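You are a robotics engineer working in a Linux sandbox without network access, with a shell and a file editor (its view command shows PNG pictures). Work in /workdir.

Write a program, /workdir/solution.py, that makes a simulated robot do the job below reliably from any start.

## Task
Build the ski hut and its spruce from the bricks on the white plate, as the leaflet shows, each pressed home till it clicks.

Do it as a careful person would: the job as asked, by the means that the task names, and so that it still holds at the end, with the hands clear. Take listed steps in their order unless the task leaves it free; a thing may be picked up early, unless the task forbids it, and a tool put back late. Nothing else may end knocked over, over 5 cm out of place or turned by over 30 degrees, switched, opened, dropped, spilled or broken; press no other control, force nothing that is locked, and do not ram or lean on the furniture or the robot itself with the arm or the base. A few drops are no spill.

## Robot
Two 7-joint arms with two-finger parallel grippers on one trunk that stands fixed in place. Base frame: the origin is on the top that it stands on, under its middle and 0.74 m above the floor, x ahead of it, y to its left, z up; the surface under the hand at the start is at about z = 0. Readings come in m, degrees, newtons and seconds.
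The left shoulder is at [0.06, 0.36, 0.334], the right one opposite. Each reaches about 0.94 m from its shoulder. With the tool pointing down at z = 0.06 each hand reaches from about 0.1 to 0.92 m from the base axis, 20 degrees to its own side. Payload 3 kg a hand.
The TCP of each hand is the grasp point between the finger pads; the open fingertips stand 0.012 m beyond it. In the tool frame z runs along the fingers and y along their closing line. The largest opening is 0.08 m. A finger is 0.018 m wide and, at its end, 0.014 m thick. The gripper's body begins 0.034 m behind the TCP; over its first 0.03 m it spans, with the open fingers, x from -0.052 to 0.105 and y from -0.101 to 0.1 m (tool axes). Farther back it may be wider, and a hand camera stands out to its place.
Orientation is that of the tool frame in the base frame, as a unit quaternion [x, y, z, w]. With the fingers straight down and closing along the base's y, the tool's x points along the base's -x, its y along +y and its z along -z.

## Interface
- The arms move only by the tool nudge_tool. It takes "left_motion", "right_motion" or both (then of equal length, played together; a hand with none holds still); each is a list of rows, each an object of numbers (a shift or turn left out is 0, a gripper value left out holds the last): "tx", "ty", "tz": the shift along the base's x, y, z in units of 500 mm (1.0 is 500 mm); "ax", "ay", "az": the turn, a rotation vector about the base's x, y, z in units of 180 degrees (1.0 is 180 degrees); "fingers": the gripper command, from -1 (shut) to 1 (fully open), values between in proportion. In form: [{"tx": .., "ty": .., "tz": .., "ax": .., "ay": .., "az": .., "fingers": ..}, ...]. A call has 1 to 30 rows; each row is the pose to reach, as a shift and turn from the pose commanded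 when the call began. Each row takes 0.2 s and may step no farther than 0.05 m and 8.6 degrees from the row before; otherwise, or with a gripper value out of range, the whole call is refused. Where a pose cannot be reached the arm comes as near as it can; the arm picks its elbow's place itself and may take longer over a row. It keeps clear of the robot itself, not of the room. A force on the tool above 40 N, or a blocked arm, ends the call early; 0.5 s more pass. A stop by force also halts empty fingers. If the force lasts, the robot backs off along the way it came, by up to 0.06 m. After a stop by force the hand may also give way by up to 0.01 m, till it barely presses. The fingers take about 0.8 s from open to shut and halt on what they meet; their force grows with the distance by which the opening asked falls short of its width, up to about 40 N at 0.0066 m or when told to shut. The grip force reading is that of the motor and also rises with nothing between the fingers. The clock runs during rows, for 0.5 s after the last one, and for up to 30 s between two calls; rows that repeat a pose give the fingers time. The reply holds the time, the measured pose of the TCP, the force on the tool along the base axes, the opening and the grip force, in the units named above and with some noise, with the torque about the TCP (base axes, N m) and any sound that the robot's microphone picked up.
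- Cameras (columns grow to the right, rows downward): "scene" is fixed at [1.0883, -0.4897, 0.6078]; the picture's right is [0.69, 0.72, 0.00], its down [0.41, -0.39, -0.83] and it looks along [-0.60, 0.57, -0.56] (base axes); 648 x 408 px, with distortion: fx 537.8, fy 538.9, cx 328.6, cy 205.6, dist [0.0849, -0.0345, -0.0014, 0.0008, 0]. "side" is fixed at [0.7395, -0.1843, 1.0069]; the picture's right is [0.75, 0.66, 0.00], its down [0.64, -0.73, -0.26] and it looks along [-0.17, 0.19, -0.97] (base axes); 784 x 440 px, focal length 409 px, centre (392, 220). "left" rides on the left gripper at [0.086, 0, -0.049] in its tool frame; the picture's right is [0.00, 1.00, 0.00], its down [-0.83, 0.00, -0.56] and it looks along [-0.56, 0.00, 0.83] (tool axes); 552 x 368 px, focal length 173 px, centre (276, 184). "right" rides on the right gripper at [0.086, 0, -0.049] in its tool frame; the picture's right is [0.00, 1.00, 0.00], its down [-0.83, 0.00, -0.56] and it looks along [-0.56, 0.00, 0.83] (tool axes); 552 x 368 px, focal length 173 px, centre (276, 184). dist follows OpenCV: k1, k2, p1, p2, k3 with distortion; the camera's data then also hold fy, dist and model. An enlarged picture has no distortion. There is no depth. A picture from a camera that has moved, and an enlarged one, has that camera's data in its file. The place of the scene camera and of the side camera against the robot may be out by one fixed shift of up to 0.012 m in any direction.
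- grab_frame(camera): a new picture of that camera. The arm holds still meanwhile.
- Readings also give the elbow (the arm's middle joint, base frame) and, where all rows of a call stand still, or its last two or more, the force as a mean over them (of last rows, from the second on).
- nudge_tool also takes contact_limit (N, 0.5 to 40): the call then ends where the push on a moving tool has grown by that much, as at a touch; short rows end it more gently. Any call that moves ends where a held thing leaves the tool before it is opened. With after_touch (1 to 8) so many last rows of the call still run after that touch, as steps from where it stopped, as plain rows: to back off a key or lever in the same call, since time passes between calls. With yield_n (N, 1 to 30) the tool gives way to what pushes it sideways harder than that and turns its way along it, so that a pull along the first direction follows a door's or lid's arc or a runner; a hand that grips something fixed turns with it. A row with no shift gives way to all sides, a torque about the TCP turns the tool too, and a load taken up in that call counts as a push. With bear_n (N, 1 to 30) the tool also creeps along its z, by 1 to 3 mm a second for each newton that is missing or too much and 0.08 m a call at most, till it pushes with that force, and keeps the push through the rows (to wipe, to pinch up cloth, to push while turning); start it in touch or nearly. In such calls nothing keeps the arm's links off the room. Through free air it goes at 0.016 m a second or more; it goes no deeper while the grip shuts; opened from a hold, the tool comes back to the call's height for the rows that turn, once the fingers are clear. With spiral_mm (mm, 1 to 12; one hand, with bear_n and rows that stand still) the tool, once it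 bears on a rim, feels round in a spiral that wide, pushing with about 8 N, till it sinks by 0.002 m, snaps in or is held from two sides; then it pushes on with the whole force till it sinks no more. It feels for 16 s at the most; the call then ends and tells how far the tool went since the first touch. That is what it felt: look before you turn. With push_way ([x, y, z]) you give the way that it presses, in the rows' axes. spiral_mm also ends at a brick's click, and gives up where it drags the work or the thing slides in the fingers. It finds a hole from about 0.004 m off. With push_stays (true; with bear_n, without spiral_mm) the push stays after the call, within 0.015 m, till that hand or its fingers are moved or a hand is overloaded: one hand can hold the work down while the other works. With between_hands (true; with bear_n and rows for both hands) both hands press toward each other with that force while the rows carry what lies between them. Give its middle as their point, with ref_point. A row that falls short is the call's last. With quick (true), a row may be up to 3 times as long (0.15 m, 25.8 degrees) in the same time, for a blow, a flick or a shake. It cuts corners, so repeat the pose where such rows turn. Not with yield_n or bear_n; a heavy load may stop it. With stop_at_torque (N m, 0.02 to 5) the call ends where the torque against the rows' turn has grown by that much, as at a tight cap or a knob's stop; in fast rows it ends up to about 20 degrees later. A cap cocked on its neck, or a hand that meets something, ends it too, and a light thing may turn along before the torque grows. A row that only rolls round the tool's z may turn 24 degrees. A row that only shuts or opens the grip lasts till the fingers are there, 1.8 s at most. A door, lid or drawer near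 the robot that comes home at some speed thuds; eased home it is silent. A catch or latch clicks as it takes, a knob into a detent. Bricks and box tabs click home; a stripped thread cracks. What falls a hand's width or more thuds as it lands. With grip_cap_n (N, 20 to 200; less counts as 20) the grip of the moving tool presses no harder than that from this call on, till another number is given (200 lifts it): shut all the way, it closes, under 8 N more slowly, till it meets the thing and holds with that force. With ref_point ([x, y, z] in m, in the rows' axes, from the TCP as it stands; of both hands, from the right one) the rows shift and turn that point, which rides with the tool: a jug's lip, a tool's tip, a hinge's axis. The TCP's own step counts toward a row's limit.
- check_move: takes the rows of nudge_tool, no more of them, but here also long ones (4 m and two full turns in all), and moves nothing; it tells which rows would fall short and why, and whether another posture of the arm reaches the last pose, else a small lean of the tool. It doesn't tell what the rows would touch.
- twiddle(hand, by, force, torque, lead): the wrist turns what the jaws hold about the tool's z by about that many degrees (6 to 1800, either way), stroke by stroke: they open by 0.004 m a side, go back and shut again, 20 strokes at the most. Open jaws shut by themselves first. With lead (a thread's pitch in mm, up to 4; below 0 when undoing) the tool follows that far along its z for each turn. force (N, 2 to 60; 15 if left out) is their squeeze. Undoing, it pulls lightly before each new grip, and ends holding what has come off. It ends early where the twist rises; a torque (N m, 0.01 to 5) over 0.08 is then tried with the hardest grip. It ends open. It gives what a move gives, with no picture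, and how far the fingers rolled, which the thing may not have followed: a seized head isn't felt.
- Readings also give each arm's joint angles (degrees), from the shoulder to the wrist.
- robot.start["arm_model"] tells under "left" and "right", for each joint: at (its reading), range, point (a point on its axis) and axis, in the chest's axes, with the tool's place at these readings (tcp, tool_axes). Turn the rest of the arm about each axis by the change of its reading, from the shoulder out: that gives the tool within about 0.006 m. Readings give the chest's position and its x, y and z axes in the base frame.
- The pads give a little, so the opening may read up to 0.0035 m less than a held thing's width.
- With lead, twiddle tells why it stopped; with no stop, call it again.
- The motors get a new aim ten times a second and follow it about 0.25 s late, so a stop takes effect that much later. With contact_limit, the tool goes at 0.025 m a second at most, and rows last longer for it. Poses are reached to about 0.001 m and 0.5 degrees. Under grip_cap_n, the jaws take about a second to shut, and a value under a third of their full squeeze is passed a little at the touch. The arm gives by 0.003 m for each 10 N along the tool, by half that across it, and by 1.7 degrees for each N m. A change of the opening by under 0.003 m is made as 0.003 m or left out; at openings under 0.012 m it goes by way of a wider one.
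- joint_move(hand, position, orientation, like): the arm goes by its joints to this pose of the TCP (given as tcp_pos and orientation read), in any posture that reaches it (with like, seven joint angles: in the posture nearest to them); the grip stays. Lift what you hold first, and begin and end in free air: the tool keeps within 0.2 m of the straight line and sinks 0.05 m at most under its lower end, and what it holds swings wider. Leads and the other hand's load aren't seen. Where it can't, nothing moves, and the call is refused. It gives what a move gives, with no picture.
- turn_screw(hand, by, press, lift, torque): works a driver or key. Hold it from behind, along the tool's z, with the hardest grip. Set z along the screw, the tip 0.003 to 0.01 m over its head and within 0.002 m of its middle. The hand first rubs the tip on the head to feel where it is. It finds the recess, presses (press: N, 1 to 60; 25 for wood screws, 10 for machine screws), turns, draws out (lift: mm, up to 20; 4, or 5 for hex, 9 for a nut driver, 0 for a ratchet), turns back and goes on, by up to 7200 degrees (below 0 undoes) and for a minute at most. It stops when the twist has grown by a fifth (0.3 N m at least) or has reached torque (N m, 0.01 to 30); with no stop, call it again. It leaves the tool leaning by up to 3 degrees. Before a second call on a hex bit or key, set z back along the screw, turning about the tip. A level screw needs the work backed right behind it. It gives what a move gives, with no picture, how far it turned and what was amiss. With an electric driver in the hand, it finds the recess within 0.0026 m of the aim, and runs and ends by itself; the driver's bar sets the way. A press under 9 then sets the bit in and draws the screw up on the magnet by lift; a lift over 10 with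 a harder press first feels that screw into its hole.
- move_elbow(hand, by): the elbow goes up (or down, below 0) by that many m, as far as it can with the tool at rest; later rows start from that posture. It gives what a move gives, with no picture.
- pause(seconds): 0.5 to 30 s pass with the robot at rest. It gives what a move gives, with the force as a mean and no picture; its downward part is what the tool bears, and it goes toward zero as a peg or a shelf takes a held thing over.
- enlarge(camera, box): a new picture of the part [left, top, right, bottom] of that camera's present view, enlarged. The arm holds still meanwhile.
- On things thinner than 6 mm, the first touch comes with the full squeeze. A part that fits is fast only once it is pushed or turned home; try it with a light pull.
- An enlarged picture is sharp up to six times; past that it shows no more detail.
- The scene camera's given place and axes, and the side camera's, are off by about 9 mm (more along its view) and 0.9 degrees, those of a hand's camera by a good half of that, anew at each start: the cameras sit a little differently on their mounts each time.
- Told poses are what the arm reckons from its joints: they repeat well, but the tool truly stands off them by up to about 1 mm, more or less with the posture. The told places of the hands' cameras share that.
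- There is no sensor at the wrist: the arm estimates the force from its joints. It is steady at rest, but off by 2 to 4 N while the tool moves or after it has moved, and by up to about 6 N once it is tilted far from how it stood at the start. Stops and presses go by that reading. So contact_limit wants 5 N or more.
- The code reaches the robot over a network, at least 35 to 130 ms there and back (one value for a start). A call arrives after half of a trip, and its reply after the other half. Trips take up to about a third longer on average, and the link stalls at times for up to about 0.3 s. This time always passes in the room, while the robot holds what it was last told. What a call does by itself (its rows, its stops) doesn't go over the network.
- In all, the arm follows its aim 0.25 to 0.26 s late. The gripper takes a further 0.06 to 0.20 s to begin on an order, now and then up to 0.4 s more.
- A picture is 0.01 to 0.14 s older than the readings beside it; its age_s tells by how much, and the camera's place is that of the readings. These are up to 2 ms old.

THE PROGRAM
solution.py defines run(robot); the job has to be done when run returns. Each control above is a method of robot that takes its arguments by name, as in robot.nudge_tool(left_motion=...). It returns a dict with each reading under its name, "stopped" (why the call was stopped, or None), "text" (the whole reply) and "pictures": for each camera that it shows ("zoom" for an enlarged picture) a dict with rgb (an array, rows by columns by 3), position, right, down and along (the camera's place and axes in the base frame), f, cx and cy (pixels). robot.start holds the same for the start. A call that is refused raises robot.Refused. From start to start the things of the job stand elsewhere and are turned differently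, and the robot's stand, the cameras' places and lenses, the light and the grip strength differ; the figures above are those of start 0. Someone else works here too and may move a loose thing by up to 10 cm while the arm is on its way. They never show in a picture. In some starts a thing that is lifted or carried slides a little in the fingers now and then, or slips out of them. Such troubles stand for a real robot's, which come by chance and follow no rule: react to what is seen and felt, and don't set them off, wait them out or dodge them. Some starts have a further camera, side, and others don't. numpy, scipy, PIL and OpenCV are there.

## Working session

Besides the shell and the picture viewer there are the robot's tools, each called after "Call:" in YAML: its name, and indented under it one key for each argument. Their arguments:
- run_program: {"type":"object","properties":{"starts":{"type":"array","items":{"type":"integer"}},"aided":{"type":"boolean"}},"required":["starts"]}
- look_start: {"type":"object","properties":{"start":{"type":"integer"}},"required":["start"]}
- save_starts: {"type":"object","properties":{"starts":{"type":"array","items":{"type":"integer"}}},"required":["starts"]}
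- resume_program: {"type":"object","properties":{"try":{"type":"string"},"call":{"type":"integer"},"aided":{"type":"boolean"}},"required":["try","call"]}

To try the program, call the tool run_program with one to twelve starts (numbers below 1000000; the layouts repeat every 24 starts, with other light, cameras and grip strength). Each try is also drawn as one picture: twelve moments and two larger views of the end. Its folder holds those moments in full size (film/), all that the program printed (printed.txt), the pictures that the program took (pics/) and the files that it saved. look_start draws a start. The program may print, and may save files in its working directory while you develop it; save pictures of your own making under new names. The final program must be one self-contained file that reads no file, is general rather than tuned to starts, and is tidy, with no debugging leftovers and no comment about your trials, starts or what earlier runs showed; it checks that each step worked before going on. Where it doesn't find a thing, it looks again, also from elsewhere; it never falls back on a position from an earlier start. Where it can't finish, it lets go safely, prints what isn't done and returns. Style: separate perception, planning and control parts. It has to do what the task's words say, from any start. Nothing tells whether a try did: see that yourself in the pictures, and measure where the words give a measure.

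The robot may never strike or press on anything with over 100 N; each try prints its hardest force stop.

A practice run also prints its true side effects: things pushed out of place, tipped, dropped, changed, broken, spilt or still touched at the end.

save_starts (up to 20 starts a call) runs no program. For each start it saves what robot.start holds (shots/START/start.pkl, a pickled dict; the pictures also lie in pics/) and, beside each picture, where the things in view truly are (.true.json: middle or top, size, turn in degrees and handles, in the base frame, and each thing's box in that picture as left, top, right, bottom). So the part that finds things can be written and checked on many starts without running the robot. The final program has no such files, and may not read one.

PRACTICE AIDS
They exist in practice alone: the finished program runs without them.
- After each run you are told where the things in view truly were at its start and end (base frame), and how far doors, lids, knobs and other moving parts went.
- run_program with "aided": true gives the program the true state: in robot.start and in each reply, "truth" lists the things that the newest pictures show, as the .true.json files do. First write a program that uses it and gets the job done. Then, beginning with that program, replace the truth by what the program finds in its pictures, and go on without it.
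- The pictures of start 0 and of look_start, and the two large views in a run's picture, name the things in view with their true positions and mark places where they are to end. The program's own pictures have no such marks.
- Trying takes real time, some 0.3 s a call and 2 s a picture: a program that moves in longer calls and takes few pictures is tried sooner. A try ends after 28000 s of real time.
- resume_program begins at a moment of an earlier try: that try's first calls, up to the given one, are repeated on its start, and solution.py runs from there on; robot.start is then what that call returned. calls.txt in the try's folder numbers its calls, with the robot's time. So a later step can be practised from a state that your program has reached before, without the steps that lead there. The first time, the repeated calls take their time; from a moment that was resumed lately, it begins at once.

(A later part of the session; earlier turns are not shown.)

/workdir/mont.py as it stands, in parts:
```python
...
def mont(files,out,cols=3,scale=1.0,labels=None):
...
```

Call:
run_program:
  starts: [60,61,62,63,64,65,66,67,68,69,70,71]
  aided: false

```text
start 60: the program ran to its end; ended at 803 s after 930 calls; force stops 1, the hardest at 40 N; side effects: none; picture: runs/031_start60/film.png
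truly, at the start (base frame, m): white base plate middle [0.442, -0.12, 0.005], turned -75.0 degrees; brown two-by-four brick middle [0.558, -0.128, 0.012], turned -9.0 degrees; brown two-by-two brick middle [0.613, 0.05, 0.012], turned -136.0 degrees; yellow two-by-two brick middle [0.484, 0.051, 0.012], turned 61.0 degrees; brown two-by-four brick middle [0.273, 0.151, 0.012], turned 114.0 degrees; brown two-by-four brick middle [0.602, -0.033, 0.012], turned -79.0 degrees; red two-by-two sloped brick middle [0.379, 0.011, 0.012], turned 155.0 degrees; red two-by-two sloped brick middle [0.547, 0.047, 0.012], turned -27.0 degrees; red two-by-two sloped brick middle [0.192, 0.303, 0.012], turned -121.0 degrees; red two-by-two sloped brick middle [0.795, -0.102, 0.012], turned 79.0 degrees; grey two-by-two brick middle [0.643, -0.149, 0.012], turned -102.0 degrees; white two-by-two building plate middle [0.665, 0.111, 0.005], turned 32.0 degrees; brown round brick middle [0.819, 0.196, 0.012], turned 174.0 degrees; green two-by-four brick middle [0.167, 0.012, 0.012], turned 38.0 degrees; green two-by-two sloped brick middle [0.245, -0.117, 0.012], turned 29.0 degrees; green two-by-two sloped brick middle [0.56, 0.158, 0.012], turned 14.0 degrees
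truly, at the end (base frame, m): white base plate middle [0.449, -0.119, 0.005], turned -75.0 degrees; brown two-by-four brick middle [0.461, -0.166, 0.037], turned 15.0 degrees; brown two-by-two brick middle [0.476, -0.162, 0.018], turned -165.0 degrees; yellow two-by-two brick middle [0.468, -0.131, 0.018], turned 105.0 degrees; brown two-by-four brick middle [0.453, -0.135, 0.037], turned -165.0 degrees; brown two-by-four brick middle [0.441, -0.154, 0.018], turned -75.0 degrees; red two-by-two sloped brick middle [0.437, -0.139, 0.057], turned 105.0 degrees; red two-by-two sloped brick middle [0.445, -0.17, 0.057], turned -75.0 degrees; red two-by-two sloped brick middle [0.476, -0.162, 0.057], turned -75.0 degrees; red two-by-two sloped brick middle [0.468, -0.131, 0.057], turned 105.0 degrees; grey two-by-two brick middle [0.441, -0.154, 0.076], turned -75.0 degrees; white two-by-two building plate middle [0.472, -0.146, 0.069], turned 15.0 degrees; brown round brick middle [0.436, -0.073, 0.018], turned -165.0 degrees; green two-by-four brick middle [0.436, -0.073, 0.037], turned -165.0 degrees; green two-by-two sloped brick middle [0.452, -0.069, 0.057], turned 15.0 degrees; green two-by-two sloped brick middle [0.421, -0.077, 0.057], turned -165.0 degrees
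Setback: the red slope hasn't come along.
The hut and the spruce are built.

start 61: the program ran to its end; ended at 795 s after 916 calls; force stops 0; side effects: none; picture: runs/031_start61/film.png
truly, at the start (base frame, m): white base plate middle [0.504, -0.06, 0.005], turned 144.0 degrees; brown two-by-four brick middle [0.449, 0.09, 0.012], turned -121.0 degrees; brown two-by-two brick middle [0.777, -0.178, 0.012], turned -107.0 degrees; yellow two-by-two brick middle [0.128, 0.108, 0.012], turned 50.0 degrees; brown two-by-four brick middle [0.354, 0.069, 0.012], turned -46.0 degrees; brown two-by-four brick middle [0.668, -0.002, 0.012], turned -88.0 degrees; red two-by-two sloped brick middle [0.369, 0.181, 0.012], turned 63.0 degrees; red two-by-two sloped brick middle [0.405, -0.185, 0.012], turned 122.0 degrees; red two-by-two sloped brick middle [0.711, 0.135, 0.012], turned -28.0 degrees; red two-by-two sloped brick middle [0.788, 0.194, 0.012], turned -115.0 degrees; grey two-by-two brick middle [0.346, -0.135, 0.012], turned 38.0 degrees; white two-by-two building plate middle [0.631, -0.123, 0.005], turned -68.0 degrees; brown round brick middle [0.632, 0.127, 0.012], turned -153.0 degrees; green two-by-four brick middle [0.239, 0.007, 0.012], turned 45.0 degrees; green two-by-two sloped brick middle [0.346, -0.056, 0.012], turned -148.0 degrees; green two-by-two sloped brick middle [0.273, 0.133, 0.012], turned -107.0 degrees
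truly, at the end (base frame, m): white base plate middle [0.501, -0.057, 0.005], turned 144.0 degrees; brown two-by-four brick middle [0.463, -0.028, 0.037], turned -126.0 degrees; brown two-by-two brick middle [0.453, -0.041, 0.018], turned -126.0 degrees; yellow two-by-two brick middle [0.479, -0.06, 0.018], turned 54.0 degrees; brown two-by-four brick middle [0.488, -0.047, 0.037], turned -126.0 degrees; brown two-by-four brick middle [0.485, -0.025, 0.018], turned -36.0 degrees; red two-by-two sloped brick middle [0.453, -0.041, 0.057], turned 144.0 degrees; red two-by-two sloped brick middle [0.472, -0.016, 0.057], turned 144.0 degrees; red two-by-two sloped brick middle [0.498, -0.034, 0.057], turned -36.0 degrees; red two-by-two sloped brick middle [0.479, -0.06, 0.057], turned -36.0 degrees; grey two-by-two brick middle [0.485, -0.025, 0.076], turned -36.0 degrees; white two-by-two building plate middle [0.466, -0.051, 0.069], turned -36.0 degrees; brown round brick middle [0.54, -0.085, 0.018], turned 144.0 degrees; green two-by-four brick middle [0.54, -0.085, 0.037], turned 54.0 degrees; green two-by-two sloped brick middle [0.531, -0.098, 0.057], turned -126.0 degrees; green two-by-two sloped brick middle [0.55, -0.072, 0.057], turned 54.0 degrees
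The hut and the spruce are built.

start 62: the program ran to its end; ended at 848 s after 914 calls; force stops 0; side effects: none; picture: runs/031_start62/film.png
truly, at the start (base frame, m): white base plate middle [0.488, 0.108, 0.005], turned -98.0 degrees; brown two-by-four brick middle [0.659, 0.094, 0.012], turned 148.0 degrees; brown two-by-two brick middle [0.718, 0.167, 0.012], turned 125.0 degrees; yellow two-by-two brick middle [0.17, -0.037, 0.012], turned 121.0 degrees; brown two-by-four brick middle [0.381, 0.047, 0.012], turned 55.0 degrees; brown two-by-four brick middle [0.676, -0.152, 0.012], turned -24.0 degrees; red two-by-two sloped brick middle [0.196, -0.15, 0.012], turned 53.0 degrees; red two-by-two sloped brick middle [0.305, 0.066, 0.012], turned 112.0 degrees; red two-by-two sloped brick middle [0.309, -0.075, 0.012], turned -88.0 degrees; red two-by-two sloped brick middle [0.829, 0.163, 0.012], turned 93.0 degrees; grey two-by-two brick middle [0.822, 0.109, 0.012], turned 24.0 degrees; white two-by-two building plate middle [0.581, 0.054, 0.005], turned -162.0 degrees; brown round brick middle [0.652, 0.0, 0.012], turned -176.0 degrees; green two-by-four brick middle [0.5, -0.087, 0.012], turned -20.0 degrees; green two-by-two sloped brick middle [0.305, 0.171, 0.012], turned -43.0 degrees; green two-by-two sloped brick middle [0.159, 0.074, 0.012], turned 108.0 degrees
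truly, at the end (base frame, m): white base plate middle [0.491, 0.108, 0.005], turned -98.0 degrees; brown two-by-four brick middle [0.471, 0.078, 0.018], turned 82.0 degrees; brown two-by-two brick middle [0.501, 0.058, 0.018], turned 82.0 degrees; brown two-by-four brick middle [0.485, 0.06, 0.037], turned -8.0 degrees; brown two-by-four brick middle [0.489, 0.092, 0.037], turned -8.0 degrees; red two-by-two sloped brick middle [0.505, 0.089, 0.057], turned 82.0 degrees; red two-by-two sloped brick middle [0.473, 0.094, 0.057], turned 82.0 degrees; red two-by-two sloped brick middle [0.469, 0.062, 0.057], turned -98.0 degrees; red two-by-two sloped brick middle [0.501, 0.058, 0.057], turned -98.0 degrees; grey two-by-two brick middle [0.471, 0.078, 0.076], turned -8.0 degrees; white two-by-two building plate middle [0.503, 0.074, 0.07], turned 172.0 degrees; brown round brick middle [0.498, 0.155, 0.018], turned 172.0 degrees; green two-by-four brick middle [0.498, 0.155, 0.037], turned -8.0 degrees; green two-by-two sloped brick middle [0.514, 0.153, 0.056], turned -8.0 degrees; green two-by-two sloped brick middle [0.483, 0.157, 0.057], turned 172.0 degrees; green two-by-two brick middle [0.499, 0.155, 0.076], turned 82.0 degrees
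Setback: the brown 2x4 isn't where it was.
The hut and the spruce are built.

start 63: the program ran to its end; ended at 842 s after 874 calls; force stops 0; side effects: none; picture: runs/031_start63/film.png
truly, at the start (base frame, m): white base plate middle [0.565, 0.047, 0.005], turned 74.0 degrees; brown two-by-four brick middle [0.471, 0.155, 0.012], turned -177.0 degrees; brown two-by-two brick middle [0.733, 0.163, 0.012], turned 166.0 degrees; yellow two-by-two brick middle [0.423, 0.032, 0.012], turned 101.0 degrees; brown two-by-four brick middle [0.225, 0.089, 0.012], turned -125.0 degrees; brown two-by-four brick middle [0.761, 0.0, 0.012], turned 52.0 degrees; red two-by-two sloped brick middle [0.418, -0.116, 0.012], turned 16.0 degrees; red two-by-two sloped brick middle [0.423, -0.044, 0.012], turned -163.0 degrees; red two-by-two sloped brick middle [0.564, 0.164, 0.012], turned 110.0 degrees; red two-by-two sloped brick middle [0.732, 0.102, 0.012], turned -157.0 degrees; grey two-by-two brick middle [0.833, 0.197, 0.012], turned 85.0 degrees; white two-by-two building plate middle [0.872, -0.115, 0.005], turned 18.0 degrees; brown round brick middle [0.683, 0.013, 0.012], turned 7.0 degrees; green two-by-four brick middle [0.281, -0.174, 0.012], turned -1.0 degrees; green two-by-two sloped brick middle [0.179, 0.314, 0.012], turned 25.0 degrees; green two-by-two sloped brick middle [0.234, -0.05, 0.012], turned 7.0 degrees
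truly, at the end (base frame, m): white base plate middle [0.572, 0.049, 0.005], turned 75.0 degrees; brown two-by-four brick middle [0.568, 0.033, 0.037], turned 165.0 degrees; brown two-by-two brick middle [0.576, -0.002, 0.018], turned -105.0 degrees; yellow two-by-two brick middle [0.584, 0.029, 0.018], turned 165.0 degrees; brown two-by-four brick middle [0.56, 0.002, 0.037], turned 165.0 degrees; brown two-by-four brick middle [0.549, 0.022, 0.018], turned 75.0 degrees; red two-by-two sloped brick middle [0.584, 0.029, 0.057], turned 75.0 degrees; red two-by-two sloped brick middle [0.545, 0.006, 0.057], turned -105.0 degrees; red two-by-two sloped brick middle [0.553, 0.037, 0.057], turned 75.0 degrees; red two-by-two sloped brick middle [0.576, -0.002, 0.057], turned -105.0 degrees; grey two-by-two brick middle [0.549, 0.022, 0.076], turned 75.0 degrees; white two-by-two building plate middle [0.58, 0.014, 0.069], turned -15.0 degrees; brown round brick middle [0.585, 0.095, 0.018], turned 75.0 degrees; green two-by-four brick middle [0.585, 0.095, 0.037], turned -15.0 degrees; green two-by-two sloped brick middle [0.569, 0.099, 0.057], turned 165.0 degrees; green two-by-two sloped brick middle [0.6, 0.091, 0.057], turned -15.0 degrees
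The hut and the spruce are built.

start 64: the program ran to its end; ended at 839 s after 971 calls; force stops 1, the hardest at 58 N; side effects: none; picture: runs/031_start64/film.png
truly, at the start (base frame, m): white base plate middle [0.428, 0.149, 0.005], turned -162.0 degrees; brown two-by-four brick middle [0.807, 0.208, 0.012], turned 34.0 degrees; brown two-by-two brick middle [0.375, 0.033, 0.012], turned 78.0 degrees; yellow two-by-two brick middle [0.508, -0.003, 0.012], turned 25.0 degrees; brown two-by-four brick middle [0.458, -0.238, 0.012], turned -16.0 degrees; brown two-by-four brick middle [0.59, 0.041, 0.012], turned -25.0 degrees; red two-by-two sloped brick middle [0.171, 0.237, 0.012], turned 89.0 degrees; red two-by-two sloped brick middle [0.664, -0.044, 0.012], turned -114.0 degrees; red two-by-two sloped brick middle [0.263, 0.231, 0.012], turned 180.0 degrees; red two-by-two sloped brick middle [0.711, 0.014, 0.012], turned -154.0 degrees; grey two-by-two brick middle [0.868, 0.099, 0.012], turned 122.0 degrees; white two-by-two building plate middle [0.679, 0.148, 0.005], turned -169.0 degrees; brown round brick middle [0.738, 0.14, 0.012], turned -137.0 degrees; green two-by-four brick middle [0.111, 0.133, 0.012], turned -129.0 degrees; green two-by-two sloped brick middle [0.237, -0.016, 0.012], turned 71.0 degrees; green two-by-two sloped brick middle [0.297, 0.155, 0.012], turned -57.0 degrees
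truly, at the end (base frame, m): white base plate middle [0.431, 0.149, 0.005], turned -164.0 degrees; brown two-by-four brick middle [0.416, 0.145, 0.037], turned 106.0 degrees; brown two-by-two brick middle [0.389, 0.12, 0.018], turned 106.0 degrees; yellow two-by-two brick middle [0.42, 0.129, 0.018], turned 16.0 degrees; brown two-by-four brick middle [0.385, 0.136, 0.037], turned -74.0 degrees; brown two-by-four brick middle [0.396, 0.156, 0.018], turned 16.0 degrees; red two-by-two sloped brick middle [0.42, 0.129, 0.057], turned 16.0 degrees; red two-by-two sloped brick middle [0.411, 0.16, 0.057], turned 17.0 degrees; red two-by-two sloped brick middle [0.389, 0.12, 0.057], turned -164.0 degrees; red two-by-two sloped brick middle [0.38, 0.151, 0.057], turned -164.0 degrees; grey two-by-two brick middle [0.396, 0.156, 0.076], turned -164.0 degrees; white two-by-two building plate middle [0.405, 0.125, 0.069], turned 106.0 degrees; brown round brick middle [0.477, 0.163, 0.018], turned -74.0 degrees; green two-by-four brick middle [0.477, 0.163, 0.037], turned -74.0 degrees; green two-by-two sloped brick middle [0.473, 0.178, 0.057], turned 106.0 degrees; green two-by-two sloped brick middle [0.482, 0.147, 0.056], turned -74.0 degrees
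The hut and the spruce are built.

start 65: the program ran to its end; ended at 796 s after 907 calls; force stops 3, the hardest at 40 N; side effects: none; picture: runs/031_start65/film.png
truly, at the start (base frame, m): white base plate middle [0.421, 0.05, 0.005], turned 88.0 degrees; brown two-by-four brick middle [0.654, 0.035, 0.012], turned -143.0 degrees; brown two-by-two brick middle [0.553, 0.118, 0.012], turned -115.0 degrees; yellow two-by-two brick middle [0.337, 0.109, 0.012], turned 177.0 degrees; brown two-by-four brick middle [0.527, 0.021, 0.012], turned 42.0 degrees; brown two-by-four brick middle [0.788, 0.011, 0.012], turned 145.0 degrees; red two-by-two sloped brick middle [0.215, 0.082, 0.012], turned -53.0 degrees; red two-by-two sloped brick middle [0.306, -0.169, 0.012], turned -177.0 degrees; red two-by-two sloped brick middle [0.408, 0.16, 0.012], turned -27.0 degrees; red two-by-two sloped brick middle [0.787, 0.106, 0.012], turned 12.0 degrees; grey two-by-two brick middle [0.805, -0.185, 0.012], turned -40.0 degrees; white two-by-two building plate middle [0.61, -0.033, 0.005], turned 177.0 degrees; brown round brick middle [0.691, 0.153, 0.012], turned 117.0 degrees; green two-by-four brick middle [0.497, -0.092, 0.012], turned -37.0 degrees; green two-by-two sloped brick middle [0.111, 0.18, 0.012], turned 73.0 degrees; green two-by-two sloped brick middle [0.269, 0.146, 0.012], turned -48.0 degrees
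truly, at the end (base frame, m): white base plate middle [0.434, 0.053, 0.005], turned 89.0 degrees; brown two-by-four brick middle [0.434, 0.069, 0.037], turned 179.0 degrees; brown two-by-two brick middle [0.418, 0.101, 0.018], turned -91.0 degrees; yellow two-by-two brick middle [0.418, 0.069, 0.018], turned 179.0 degrees; brown two-by-four brick middle [0.45, 0.085, 0.018], turned 89.0 degrees; brown two-by-four brick middle [0.434, 0.101, 0.037], turned 179.0 degrees; red two-by-two sloped brick middle [0.45, 0.069, 0.057], turned -91.0 degrees; red two-by-two sloped brick middle [0.45, 0.101, 0.057], turned 89.0 degrees; red two-by-two sloped brick middle [0.418, 0.101, 0.057], turned 89.0 degrees; red two-by-two sloped brick middle [0.418, 0.069, 0.057], turned -91.0 degrees; grey two-by-two brick middle [0.45, 0.085, 0.076], turned -1.0 degrees; white two-by-two building plate middle [0.418, 0.085, 0.069], turned 179.0 degrees; brown round brick middle [0.433, 0.005, 0.018], turned 179.0 degrees; green two-by-four brick middle [0.433, 0.005, 0.037], turned -1.0 degrees; green two-by-two sloped brick middle [0.417, 0.005, 0.056], turned 179.0 degrees; green two-by-two sloped brick middle [0.449, 0.005, 0.057], turned -1.0 degrees
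The hut and the spruce are built.

start 66: the program ran to its end; ended at 765 s after 895 calls; force stops 0; side effects: none; picture: runs/031_start66/film.png
truly, at the start (base frame, m): white base plate middle [0.516, 0.004, 0.005], turned 2.0 degrees; brown two-by-four brick middle [0.664, -0.138, 0.012], turned 13.0 degrees; brown two-by-two brick middle [0.502, 0.124, 0.012], turned -94.0 degrees; yellow two-by-two brick middle [0.353, -0.033, 0.012], turned 176.0 degrees; brown two-by-four brick middle [0.242, 0.211, 0.012], turned 28.0 degrees; brown two-by-four brick middle [0.641, 0.028, 0.012], turned 12.0 degrees; red two-by-two sloped brick middle [0.192, -0.078, 0.012], turned 10.0 degrees; red two-by-two sloped brick middle [0.198, -0.22, 0.012], turned -6.0 degrees; red two-by-two sloped brick middle [0.324, 0.162, 0.012], turned -19.0 degrees; red two-by-two sloped brick middle [0.816, 0.128, 0.012], turned -25.0 degrees; grey two-by-two brick middle [0.483, -0.107, 0.012], turned -178.0 degrees; white two-by-two building plate middle [0.76, -0.049, 0.005], turned -110.0 degrees; brown round brick middle [0.637, -0.054, 0.012], turned 86.0 degrees; green two-by-four brick middle [0.716, 0.115, 0.012], turned -54.0 degrees; green two-by-two sloped brick middle [0.493, -0.188, 0.012], turned 115.0 degrees; green two-by-two sloped brick middle [0.386, 0.135, 0.012], turned -120.0 degrees
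truly, at the end (base frame, m): white base plate middle [0.52, 0.006, 0.005], turned 3.0 degrees; brown two-by-four brick middle [0.504, 0.005, 0.037], turned 93.0 degrees; brown two-by-two brick middle [0.473, -0.013, 0.018], turned -87.0 degrees; yellow two-by-two brick middle [0.505, -0.011, 0.018], turned -177.0 degrees; brown two-by-four brick middle [0.472, 0.003, 0.037], turned -87.0 degrees; brown two-by-four brick middle [0.487, 0.02, 0.018], turned 3.0 degrees; red two-by-two sloped brick middle [0.503, 0.021, 0.057], turned 3.0 degrees; red two-by-two sloped brick middle [0.473, -0.013, 0.057], turned -177.0 degrees; red two-by-two sloped brick middle [0.505, -0.011, 0.057], turned 3.0 degrees; red two-by-two sloped brick middle [0.471, 0.019, 0.057], turned -177.0 degrees; grey two-by-two brick middle [0.487, 0.02, 0.076], turned -177.0 degrees; white two-by-two building plate middle [0.489, -0.012, 0.069], turned -87.0 degrees; brown round brick middle [0.568, 0.009, 0.018], turned 93.0 degrees; green two-by-four brick middle [0.568, 0.008, 0.037], turned -87.0 degrees; green two-by-two sloped brick middle [0.567, 0.024, 0.057], turned 93.0 degrees; green two-by-two sloped brick middle [0.569, -0.008, 0.057], turned -87.0 degrees
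Setback: the red slope isn't where it was.
The hut and the spruce are built.

start 67: the program ran to its end; ended at 1098 s after 1073 calls; force stops 0; side effects: none; picture: runs/031_start67/film.png
truly, at the start (base frame, m): white base plate middle [0.67, 0.045, 0.005], turned 173.0 degrees; brown two-by-four brick middle [0.612, -0.088, 0.012], turned 63.0 degrees; brown two-by-two brick middle [0.612, 0.163, 0.012], turned -52.0 degrees; yellow two-by-two brick middle [0.06, 0.082, 0.012], turned 138.0 degrees; brown two-by-four brick middle [0.185, 0.06, 0.012], turned -21.0 degrees; brown two-by-four brick middle [0.796, -0.057, 0.012], turned -147.0 degrees; red two-by-two sloped brick middle [0.344, -0.178, 0.012], turned 35.0 degrees; red two-by-two sloped brick middle [0.149, 0.264, 0.012], turned 131.0 degrees; red two-by-two sloped brick middle [0.343, -0.03, 0.012], turned 105.0 degrees; red two-by-two sloped brick middle [0.405, 0.079, 0.012], turned 121.0 degrees; grey two-by-two brick middle [0.854, 0.055, 0.012], turned -145.0 degrees; white two-by-two building plate middle [0.797, 0.189, 0.005], turned 117.0 degrees; brown round brick middle [0.417, -0.101, 0.012], turned 107.0 degrees; green two-by-four brick middle [0.296, 0.106, 0.012], turned 17.0 degrees; green two-by-two sloped brick middle [0.313, -0.086, 0.012], turned -82.0 degrees; green two-by-two sloped brick middle [0.484, 0.102, 0.012], turned -158.0 degrees
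truly, at the end (base frame, m): white base plate middle [0.671, 0.048, 0.005], turned 174.0 degrees; brown two-by-four brick middle [0.641, 0.067, 0.018], turned -6.0 degrees; brown two-by-two brick middle [0.622, 0.037, 0.018], turned -96.0 degrees; yellow two-by-two brick middle [0.654, 0.034, 0.018], turned -96.0 degrees; brown two-by-four brick middle [0.623, 0.053, 0.037], turned -96.0 degrees; brown two-by-four brick middle [0.655, 0.05, 0.037], turned -96.0 degrees; red two-by-two sloped brick middle [0.657, 0.066, 0.057], turned -6.0 degrees; red two-by-two sloped brick middle [0.622, 0.037, 0.057], turned 174.0 degrees; red two-by-two sloped brick middle [0.654, 0.034, 0.057], turned -6.0 degrees; red two-by-two sloped brick middle [0.625, 0.069, 0.057], turned 174.0 degrees; grey two-by-two brick middle [0.641, 0.067, 0.076], turned 174.0 degrees; white two-by-two building plate middle [0.638, 0.036, 0.069], turned -6.0 degrees; brown round brick middle [0.719, 0.043, 0.018], turned -96.0 degrees; green two-by-four brick middle [0.719, 0.043, 0.037], turned 84.0 degrees; green two-by-two sloped brick middle [0.72, 0.059, 0.057], turned 84.0 degrees; green two-by-two sloped brick middle [0.717, 0.027, 0.057], turned -96.0 degrees
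Setback: the left arm was stopped: stopped in row 10 (left hand): the held thing left the tool; the commanded pose is now the measured one.
Setback: the left arm was stopped: stopped in row 7 (left hand): the held thing left the tool; the commanded pose is now the measured one.
Setback: the red slope isn't where it was.
Setback: the left arm was stopped: stopped in row 3 (left hand): the held thing left the tool; the commanded pose is now the measured one.
The hut and the spruce are built.

start 68: the program ran to its end; ended at 1013 s after 1062 calls; force stops 0; side effects: none; picture: runs/031_start68/film.png
truly, at the start (base frame, m): white base plate middle [0.319, 0.036, 0.005], turned -100.0 degrees; brown two-by-four brick middle [0.055, -0.236, 0.012], turned -26.0 degrees; brown two-by-two brick middle [0.173, -0.209, 0.012], turned 170.0 degrees; yellow two-by-two brick middle [0.372, 0.342, 0.012], turned 174.0 degrees; brown two-by-four brick middle [0.049, 0.123, 0.012], turned -15.0 degrees; brown two-by-four brick middle [0.083, -0.063, 0.012], turned 117.0 degrees; red two-by-two sloped brick middle [0.248, 0.279, 0.012], turned -62.0 degrees; red two-by-two sloped brick middle [0.268, 0.481, 0.012], turned 66.0 degrees; red two-by-two sloped brick middle [0.258, 0.146, 0.012], turned 180.0 degrees; red two-by-two sloped brick middle [0.253, -0.343, 0.012], turned 74.0 degrees; grey two-by-two brick middle [0.204, -0.089, 0.012], turned -80.0 degrees; white two-by-two building plate middle [0.428, -0.094, 0.005], turned 124.0 degrees; brown round brick middle [0.412, -0.284, 0.012], turned 106.0 degrees; green two-by-four brick middle [0.378, 0.165, 0.012], turned 101.0 degrees; green two-by-two sloped brick middle [0.269, 0.359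, 0.012], turned -40.0 degrees; green two-by-two sloped brick middle [0.265, 0.223, 0.012], turned -13.0 degrees
truly, at the end (base frame, m): white base plate middle [0.321, 0.035, 0.005], turned -100.0 degrees; brown two-by-four brick middle [0.324, 0.051, 0.037], turned -10.0 degrees; brown two-by-two brick middle [0.314, 0.085, 0.018], turned 170.0 degrees; yellow two-by-two brick middle [0.308, 0.053, 0.018], turned 170.0 degrees; brown two-by-four brick middle [0.33, 0.082, 0.037], turned -10.0 degrees; brown two-by-four brick middle [0.343, 0.064, 0.018], turned 80.0 degrees; red two-by-two sloped brick middle [0.345, 0.079, 0.057], turned 80.0 degrees; red two-by-two sloped brick middle [0.314, 0.085, 0.057], turned 80.0 degrees; red two-by-two sloped brick middle [0.34, 0.048, 0.057], turned -100.0 degrees; red two-by-two sloped brick middle [0.308, 0.053, 0.057], turned -100.0 degrees; grey two-by-two brick middle [0.343, 0.064, 0.076], turned -100.0 degrees; white two-by-two building plate middle [0.311, 0.069, 0.069], turned -100.0 degrees; brown round brick middle [0.313, -0.012, 0.018], turned -100.0 degrees; green two-by-four brick middle [0.313, -0.012, 0.037], turned -10.0 degrees; green two-by-two sloped brick middle [0.297, -0.01, 0.057], turned 170.0 degrees; green two-by-two sloped brick middle [0.329, -0.015, 0.057], turned -10.0 degrees
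Setback: the red slope has been moved.
The hut and the spruce are built.

start 69: the program ran to its end; ended at 847 s after 966 calls; force stops 0; side effects: none; picture: runs/031_start69/film.png
truly, at the start (base frame, m): white base plate middle [0.773, 0.128, 0.005], turned 5.0 degrees; brown two-by-four brick middle [0.519, -0.132, 0.012], turned 18.0 degrees; brown two-by-two brick middle [0.878, 0.026, 0.012], turned -117.0 degrees; yellow two-by-two brick middle [0.214, 0.05, 0.012], turned -8.0 degrees; brown two-by-four brick middle [0.521, 0.095, 0.012], turned 171.0 degrees; brown two-by-four brick middle [0.742, 0.009, 0.012], turned 118.0 degrees; red two-by-two sloped brick middle [0.194, -0.054, 0.012], turned -46.0 degrees; red two-by-two sloped brick middle [0.465, 0.163, 0.012], turned -144.0 degrees; red two-by-two sloped brick middle [0.299, 0.047, 0.012], turned 172.0 degrees; red two-by-two sloped brick middle [0.609, 0.122, 0.012], turned -150.0 degrees; grey two-by-two brick middle [0.604, 0.061, 0.012], turned 145.0 degrees; white two-by-two building plate middle [0.806, -0.047, 0.005], turned -105.0 degrees; brown round brick middle [0.694, -0.203, 0.012], turned -102.0 degrees; green two-by-four brick middle [0.435, 0.013, 0.012], turned 51.0 degrees; green two-by-two sloped brick middle [0.098, 0.051, 0.012], turned -162.0 degrees; green two-by-two sloped brick middle [0.197, 0.163, 0.012], turned -150.0 degrees
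truly, at the end (base frame, m): white base plate middle [0.776, 0.123, 0.005], turned 5.0 degrees; brown two-by-four brick middle [0.823, 0.127, 0.037], turned 95.0 degrees; brown two-by-two brick middle [0.822, 0.143, 0.018], turned -85.0 degrees; yellow two-by-two brick middle [0.79, 0.14, 0.018], turned 5.0 degrees; brown two-by-four brick middle [0.792, 0.124, 0.037], turned 95.0 degrees; brown two-by-four brick middle [0.809, 0.11, 0.018], turned -175.0 degrees; red two-by-two sloped brick middle [0.825, 0.111, 0.057], turned 5.0 degrees; red two-by-two sloped brick middle [0.822, 0.143, 0.057], turned 5.0 degrees; red two-by-two sloped brick middle [0.79, 0.14, 0.057], turned -175.0 degrees; red two-by-two sloped brick middle [0.793, 0.108, 0.057], turned -175.0 degrees; grey two-by-two brick middle [0.809, 0.11, 0.076], turned -174.0 degrees; white two-by-two building plate middle [0.806, 0.142, 0.069], turned -175.0 degrees; brown round brick middle [0.728, 0.118, 0.018], turned -85.0 degrees; green two-by-four brick middle [0.728, 0.118, 0.037], turned 95.0 degrees; green two-by-two sloped brick middle [0.726, 0.134, 0.056], turned 95.0 degrees; green two-by-two sloped brick middle [0.729, 0.102, 0.057], turned -85.0 degrees
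The hut and the spruce are built.

start 70: the program ran to its end; ended at 919 s after 939 calls; force stops 0; side effects: none; picture: runs/031_start70/film.png
truly, at the start (base frame, m): white base plate middle [0.564, 0.117, 0.005], turned 81.0 degrees; brown two-by-four brick middle [0.847, -0.144, 0.012], turned 28.0 degrees; brown two-by-two brick middle [0.847, 0.018, 0.012], turned -66.0 degrees; yellow two-by-two brick middle [0.396, 0.089, 0.012], turned 136.0 degrees; brown two-by-four brick middle [0.457, 0.163, 0.012], turned -177.0 degrees; brown two-by-four brick middle [0.676, -0.058, 0.012], turned 83.0 degrees; red two-by-two sloped brick middle [0.384, -0.015, 0.012], turned 86.0 degrees; red two-by-two sloped brick middle [0.211, -0.007, 0.012], turned -66.0 degrees; red two-by-two sloped brick middle [0.138, 0.138, 0.012], turned -133.0 degrees; red two-by-two sloped brick middle [0.806, 0.079, 0.012], turned 57.0 degrees; grey two-by-two brick middle [0.529, -0.02, 0.012], turned 160.0 degrees; white two-by-two building plate middle [0.717, 0.106, 0.005], turned -64.0 degrees; brown round brick middle [0.605, -0.072, 0.012], turned -128.0 degrees; green two-by-four brick middle [0.433, -0.121, 0.012], turned -24.0 degrees; green two-by-two sloped brick middle [0.354, 0.175, 0.012], turned -80.0 degrees; green two-by-two sloped brick middle [0.461, -0.004, 0.012], turned -103.0 degrees
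truly, at the end (base frame, m): white base plate middle [0.568, 0.117, 0.005], turned 82.0 degrees; brown two-by-four brick middle [0.575, 0.165, 0.037], turned -8.0 degrees; brown two-by-two brick middle [0.559, 0.167, 0.018], turned -8.0 degrees; yellow two-by-two brick middle [0.555, 0.135, 0.018], turned 172.0 degrees; brown two-by-four brick middle [0.57, 0.133, 0.037], turned 172.0 degrees; brown two-by-four brick middle [0.588, 0.147, 0.018], turned 82.0 degrees; red two-by-two sloped brick middle [0.591, 0.163, 0.057], turned 82.0 degrees; red two-by-two sloped brick middle [0.554, 0.135, 0.057], turned -98.0 degrees; red two-by-two sloped brick middle [0.586, 0.131, 0.057], turned -98.0 degrees; red two-by-two sloped brick middle [0.559, 0.167, 0.057], turned 82.0 degrees; grey two-by-two brick middle [0.588, 0.147, 0.076], turned 172.0 degrees; white two-by-two building plate middle [0.557, 0.151, 0.069], turned -98.0 degrees; brown round brick middle [0.562, 0.07, 0.018], turned -98.0 degrees; green two-by-four brick middle [0.562, 0.07, 0.037], turned -8.0 degrees; green two-by-two sloped brick middle [0.578, 0.068, 0.057], turned -8.0 degrees; green two-by-two sloped brick middle [0.546, 0.072, 0.057], turned 172.0 degrees
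Setback: the brown 2x2 has been moved.
The hut and the spruce are built.

start 71: the program ran to its end; ended at 1015 s after 1038 calls; force stops 0; side effects: none; picture: runs/031_start71/film.png
truly, at the start (base frame, m): white base plate middle [0.603, -0.126, 0.005], turned 86.0 degrees; brown two-by-four brick middle [0.585, 0.102, 0.012], turned -141.0 degrees; brown two-by-two brick middle [0.796, 0.233, 0.012], turned -18.0 degrees; yellow two-by-two brick middle [0.396, 0.132, 0.012], turned -18.0 degrees; brown two-by-four brick middle [0.321, 0.073, 0.012], turned -88.0 degrees; brown two-by-four brick middle [0.705, -0.016, 0.012], turned -98.0 degrees; red two-by-two sloped brick middle [0.237, 0.125, 0.012], turned -99.0 degrees; red two-by-two sloped brick middle [0.118, -0.012, 0.012], turned 63.0 degrees; red two-by-two sloped brick middle [0.486, 0.055, 0.012], turned -96.0 degrees; red two-by-two sloped brick middle [0.458, 0.119, 0.012], turned 56.0 degrees; grey two-by-two brick middle [0.787, -0.085, 0.012], turned -135.0 degrees; white two-by-two building plate middle [0.898, -0.108, 0.005], turned -116.0 degrees; brown round brick middle [0.483, -0.034, 0.012], turned 165.0 degrees; green two-by-four brick middle [0.304, -0.188, 0.012], turned 62.0 degrees; green two-by-two sloped brick middle [0.123, -0.184, 0.012], turned -72.0 degrees; green two-by-two sloped brick middle [0.604, 0.018, 0.012], turned -63.0 degrees
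truly, at the end (base frame, m): white base plate middle [0.54, -0.201, 0.005], turned 63.0 degrees; brown two-by-four brick middle [0.511, -0.222, 0.018], turned -117.0 degrees; brown two-by-two brick middle [0.532, -0.251, 0.018], turned -27.0 degrees; yellow two-by-two brick middle [0.547, -0.223, 0.018], turned -27.0 degrees; brown two-by-four brick middle [0.518, -0.244, 0.037], turned -27.0 degrees; brown two-by-four brick middle [0.532, -0.215, 0.037], turned 153.0 degrees; red two-by-two sloped brick middle [0.532, -0.251, 0.057], turned -117.0 degrees; red two-by-two sloped brick middle [0.547, -0.222, 0.057], turned 63.0 degrees; red two-by-two sloped brick middle [0.504, -0.236, 0.057], turned -117.0 degrees; red two-by-two sloped brick middle [0.518, -0.208, 0.057], turned 63.0 degrees; grey two-by-two brick middle [0.511, -0.222, 0.076], turned -117.0 degrees; white two-by-two building plate middle [0.54, -0.237, 0.069], turned -27.0 degrees; brown round brick middle [0.562, -0.158, 0.018], turned -117.0 degrees; green two-by-four brick middle [0.562, -0.158, 0.037], turned -27.0 degrees; green two-by-two sloped brick middle [0.547, -0.151, 0.057], turned 153.0 degrees; green two-by-two sloped brick middle [0.576, -0.165, 0.057], turned -27.0 degrees
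Setback: the left arm was stopped: stopped in row 2 (left hand): the held thing left the tool; the commanded pose is now the measured one.
Setback: the plate isn't where it was.
The hut and the spruce are built.
```

```bash
cd /workdir && ls runs/031_start71 runs/031_start71/film; ls runs/031_start71/pics | wc -l; head -c 1500 runs/031_start71/calls.txt; for s in 60 61 62 63 64 65 66 67 68 69 70 71; do echo $s $(cat runs/031_start$s/printed.txt | wc -l) $(tail -1 runs/031_start$s/printed.txt); done; cat mont.py | head -30
```

```text
runs/031_start71:
calls.txt
film
film.png
pics
printed.txt
solution.py

runs/031_start71/film:
00_0s.png
01_35s.png
02_70s.png
03_128s.png
04_178s.png
05_253s.png
06_351s.png
07_483s.png
08_626s.png
09_773s.png
10_904s.png
11_1015s.png
426
1 0.1 s check_move
2 1.6 s nudge_tool
3 1.7 s check_move
4 4.1 s nudge_tool
5 4.2 s check_move
6 5.9 s nudge_tool
7 6.0 s check_move
8 8.8 s nudge_tool
9 9.0 s check_move
10 12.4 s nudge_tool
11 13.3 s move_elbow
12 13.4 s grab_frame
13 13.7 s enlarge
14 14.6 s check_move
15 18.0 s nudge_tool
16 19.2 s move_elbow
17 19.4 s grab_frame
18 19.6 s enlarge
19 20.6 s check_move
20 23.9 s nudge_tool
21 25.0 s move_elbow
22 25.2 s check_move
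23 29.0 s nudge_tool
24 29.9 s move_elbow
25 30.1 s grab_frame
26 30.3 s enlarge
27 31.2 s check_move
28 34.6 s nudge_tool
29 35.8 s move_elbow
30 35.9 s grab_frame
31 36.1 s enlarge
32 38.1 s check_move
33 42.9 s nudge_tool
34 43.0 s enlarge
35 43.7 s check_move
36 46.8 s nudge_tool
37 48.0 s move_elbow
38 48.1 s enlarge
39 48.8 s check_move
40 52.1 s nudge_tool
41 53.2 s move_elbow
42 53.4 s enlarge
43 54.1 s check_move
44 58.1 s nudge_tool
45 59.5 s move_elbow
46 59.6 s enlarge
47 60.4 s check_move
48 64.2 s nudge_tool
49 64.3 s grab_frame
50 64.5 s enlarge
51 65.1 s enlarge
52 65.6 s enlarge
53 66.2 s enlarge
54 66.7 s enlarge
55 67.3 s enlarge
56 67.8 s enlarge
57 68.4 s enlarge
58 68.9 s enlarge
59 69.3 s enlarge
60 69.9 s enlarge
61 70.4 s enlarge
62 70.9 s enlarge
63 71.4 s check_move
64 74.2 s nudge_tool
65 75.2 s move_elbow
66 75.3 s grab_frame
67 75.5 s enlarge
68 76.0 s enlarge
69 76.5 s enlarge
70 77.0 s enlarge
71 77.6 s check_move
72 81.0 s nudge_tool
73 82.0 s move_elbow
74 82.2 s check_move
75 87.6 s nudge_tool
76 87.8 s check_mo60 2 The hut and the spruce are built.
61 1 The hut and the spruce are built.
62 2 The hut and the spruce are built.
63 1 The hut and the spruce are built.
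64 1 The hut and the spruce are built.
65 1 The hut and the spruce are built.
66 2 The hut and the spruce are built.
67 5 The hut and the spruce are built.
68 2 The hut and the spruce are built.
69 1 The hut and the spruce are built.
70 2 The hut and the spruce are built.
71 3 The hut and the spruce are built.
import sys
from PIL import Image, ImageDraw
def mont(files,out,cols=3,scale=1.0,labels=None):
    ims=[Image.open(f).convert('RGB') if isinstance(f,str) else Image.fromarray(f) for f in files]
    w=max(i.width for i in ims);h=max(i.height for i in ims)
    w=int(w*scale);h=int(h*scale)
    rows=(len(ims)+cols-1)//cols
    M=Image.new('RGB',(w*cols,h*rows))
    for k,i in enumerate(ims):
        i=i.resize((int(i.width*scale),int(i.height*scale)),Image.LANCZOS)
        if labels: ImageDraw.Draw(i).text((3,3),str(labels[k]),fill=(255,0,255))
        M.paste(i,((k%cols)*w,(k//cols)*h))
    M.save(out)
```

View /workdir/runs/031_start71/film.png

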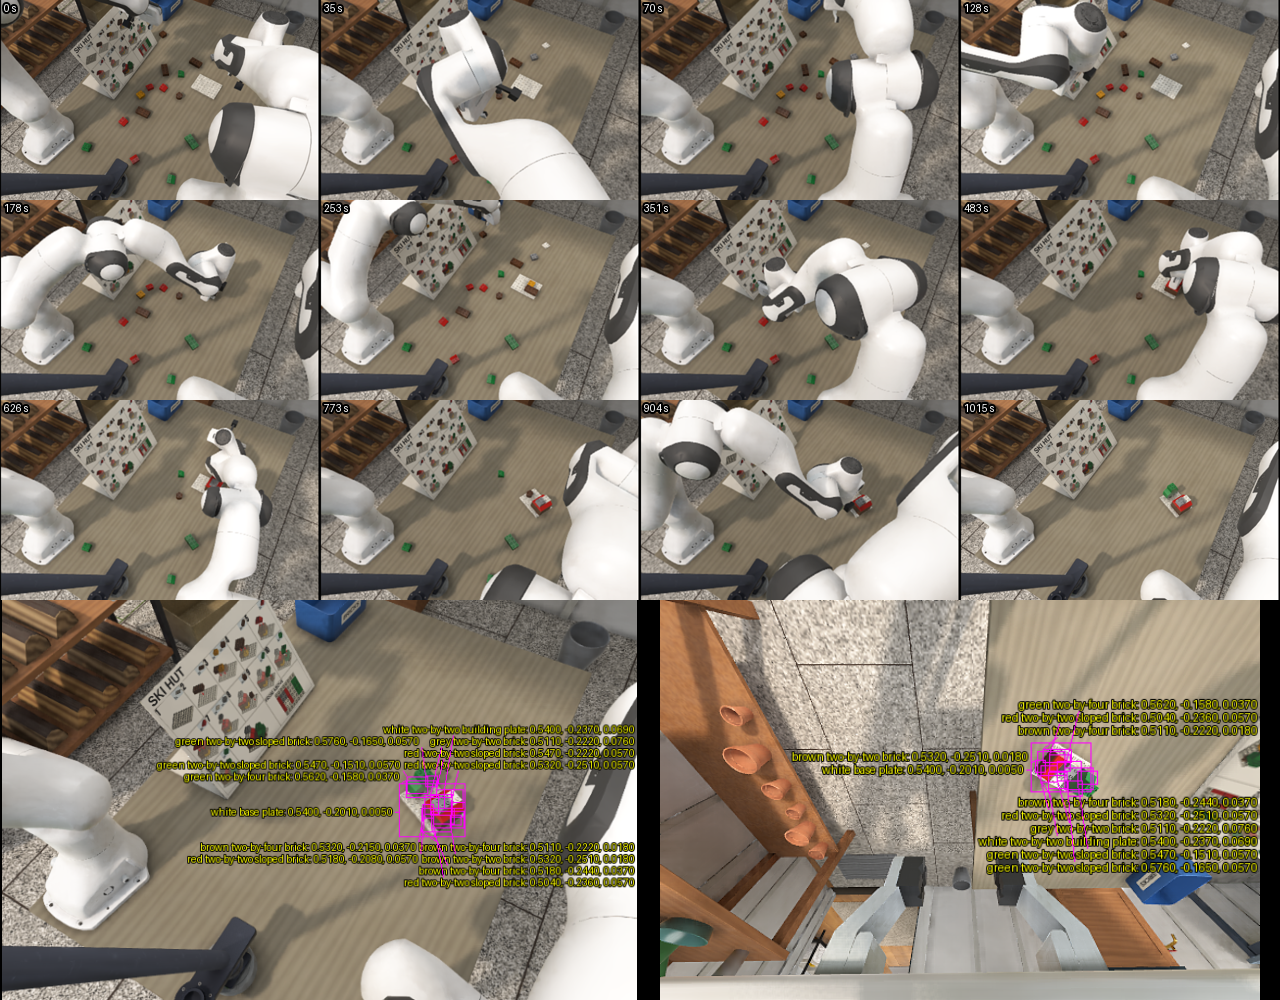

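```bash
cd /workdir && ls runs/031_start71/pics | tail -12; cat runs/031_start71/pics/$(ls runs/031_start71/pics | grep json | tail -1); echo; awk '$2>620 && $2<790' runs/031_start71/calls.txt | awk '{printf "%s:%s:%s ", $1,$2,substr($4,1,3)}'
```

```text
972_left.json
972_left.png
973_zoom.json
973_zoom.png
976_zoom.json
976_zoom.png
991_zoom.json
991_zoom.png
996_zoom.json
996_zoom.png
998_zoom.json
998_zoom.png
{"position": [0.4784, -0.1154, 0.1138], "right": [0.4526, 0.8917, 0.0036], "down": [0.7331, -0.3744, 0.5678], "along": [0.5076, -0.2543, -0.8232], "f": 581.2, "cx": 259.2, "cy": 84.7, "age_s": 0.039}
631:621.0:nud 632:621.2:gra 633:621.3:enl 634:622.0:che 635:623.0:nud 636:623.1:enl 637:624.3:nud 638:624.5:che 639:626.5:nud 640:627.5:nud 641:628.6:nud 642:628.7:che 643:633.4:nud 644:633.5:che 645:635.1:nud 646:636.5:nud 647:636.6:che 648:637.7:nud 649:637.8:enl 650:640.0:che 651:641.3:nud 652:643.0:mov 653:643.2:che 654:645.3:nud 655:646.4:mov 656:646.6:che 657:647.6:nud 658:648.6:mov 659:648.7:gra 660:648.9:enl 661:649.6:che 662:650.6:nud 663:650.7:enl 664:650.9:che 665:652.8:nud 666:654.1:nud 667:654.2:che 668:655.2:nud 669:655.4:che 670:656.6:nud 671:657.5:mov 672:657.7:che 673:659.3:nud 674:660.2:mov 675:660.3:enl 676:661.8:nud 677:662.0:che 678:663.8:nud 679:664.7:mov 680:664.9:che 681:669.4:nud 682:670.5:nud 683:671.6:nud 684:671.7:che 685:672.8:nud 686:672.9:enl 687:673.5:che 688:675.4:nud 689:675.5:gra 690:675.6:gra 691:675.9:che 692:680.5:nud 693:680.6:che 694:681.6:nud 695:683.0:mov 696:683.1:gra 697:683.3:enl 698:684.2:enl 699:685.8:gra 700:687.5:che 701:690.0:nud 702:690.9:mov 703:691.0:che 704:692.1:nud 705:693.0:mov 706:693.2:gra 707:693.3:enl 708:694.0:che 709:694.8:nud 710:695.0:enl 711:695.1:che 712:697.1:nud 713:698.6:nud 714:698.8:che 715:699.9:nud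 716:700.1:che 717:701.1:nud 718:702.1:mov 719:702.2:che 720:704.7:nud 721:705.7:mov 722:705.8:enl 723:706.6:che 724:707.5:nud 725:707.6:che 726:709.0:nud 727:709.2:enl 728:711.2:nud 729:711.3:enl 730:713.1:nud 731:714.1:nud 732:715.2:nud 733:716.2:nud 734:717.3:nud 735:718.1:nud 736:719.4:nud 737:719.5:che 738:720.4:nud 739:720.5:enl 740:723.1:che 741:724.4:nud 742:725.4:mov 743:725.5:che 744:727.4:nud 745:728.3:mov 746:728.4:che 747:729.5:nud 748:730.7:mov 749:730.9:gra 750:731.0:enl 751:731.7:che 752:732.5:nud 753:732.7:enl 754:732.8:che 755:734.8:nud 756:736.5:nud 757:736.7:che 758:737.7:nud 759:737.9:che 760:738.9:nud 761:739.9:mov 762:740.0:che 763:742.9:nud 764:743.8:mov 765:743.9:enl 766:744.7:che 767:745.8:nud 768:745.9:che 769:747.3:nud 770:747.4:enl 771:749.4:nud 772:749.5:enl 773:751.5:nud 774:751.6:enl 775:753.6:nud 776:753.7:enl 777:755.6:nud 778:755.8:enl 779:757.5:nud 780:758.5:nud 781:759.6:nud 782:760.6:nud 783:761.6:nud 784:762.5:nud 785:763.7:nud 786:763.9:che 787:764.7:nud 788:764.9:enl 789:766.4:che 790:767.5:nud 791:768.4:mov 792:768.5:che 793:773.2:nud 794:773.3:che 795:775.8:nud 796:776.7:mov 797:776.9:che 798:782.1:nud 799:783.2:mov 800:783.4:che 801:785.1:nud 802:786.1:mov 803:786.2:gra 804:786.4:enl 805:787.0:che 806:787.9:nud 807:788.0:enl 808:788.2:che 
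```

```bash
cd /workdir && cat > /tmp/m1.py <<'EOF'
import sys,glob,os,json
sys.path.insert(0,'/workdir')
from mont import mont
fs=sorted(glob.glob('runs/031_start71/pics/*.png'),key=lambda f:int(os.path.basename(f).split('_')[0]))
sel=[f for f in fs if 630<=int(os.path.basename(f).split('_')[0])<=700]
print([os.path.basename(f) for f in sel])
mont(sel[:16],'v/a.png',cols=4,scale=0.5,labels=[os.path.basename(f) for f in sel[:16]])
out=[];lab=[]
for s in range(60,72):
    fs=sorted(glob.glob(f'runs/031_start{s}/pics/*.png'),key=lambda f:int(os.path.basename(f).split('_')[0]))
    out.append(fs[-1]);lab.append(f'{s} {os.path.basename(fs[-1])}')
mont(out,'v/b.png',cols=4,scale=0.55,labels=lab)
EOF
python3 /tmp/m1.py
```

```text
['632_zoom.png', '639_right.png', '640_zoom.png', '643_zoom.png', '656_zoom.png', '661_zoom.png', '663_zoom.png', '672_zoom.png', '680_right.png', '681_zoom.png', '684_zoom.png', '698_zoom.png']
```

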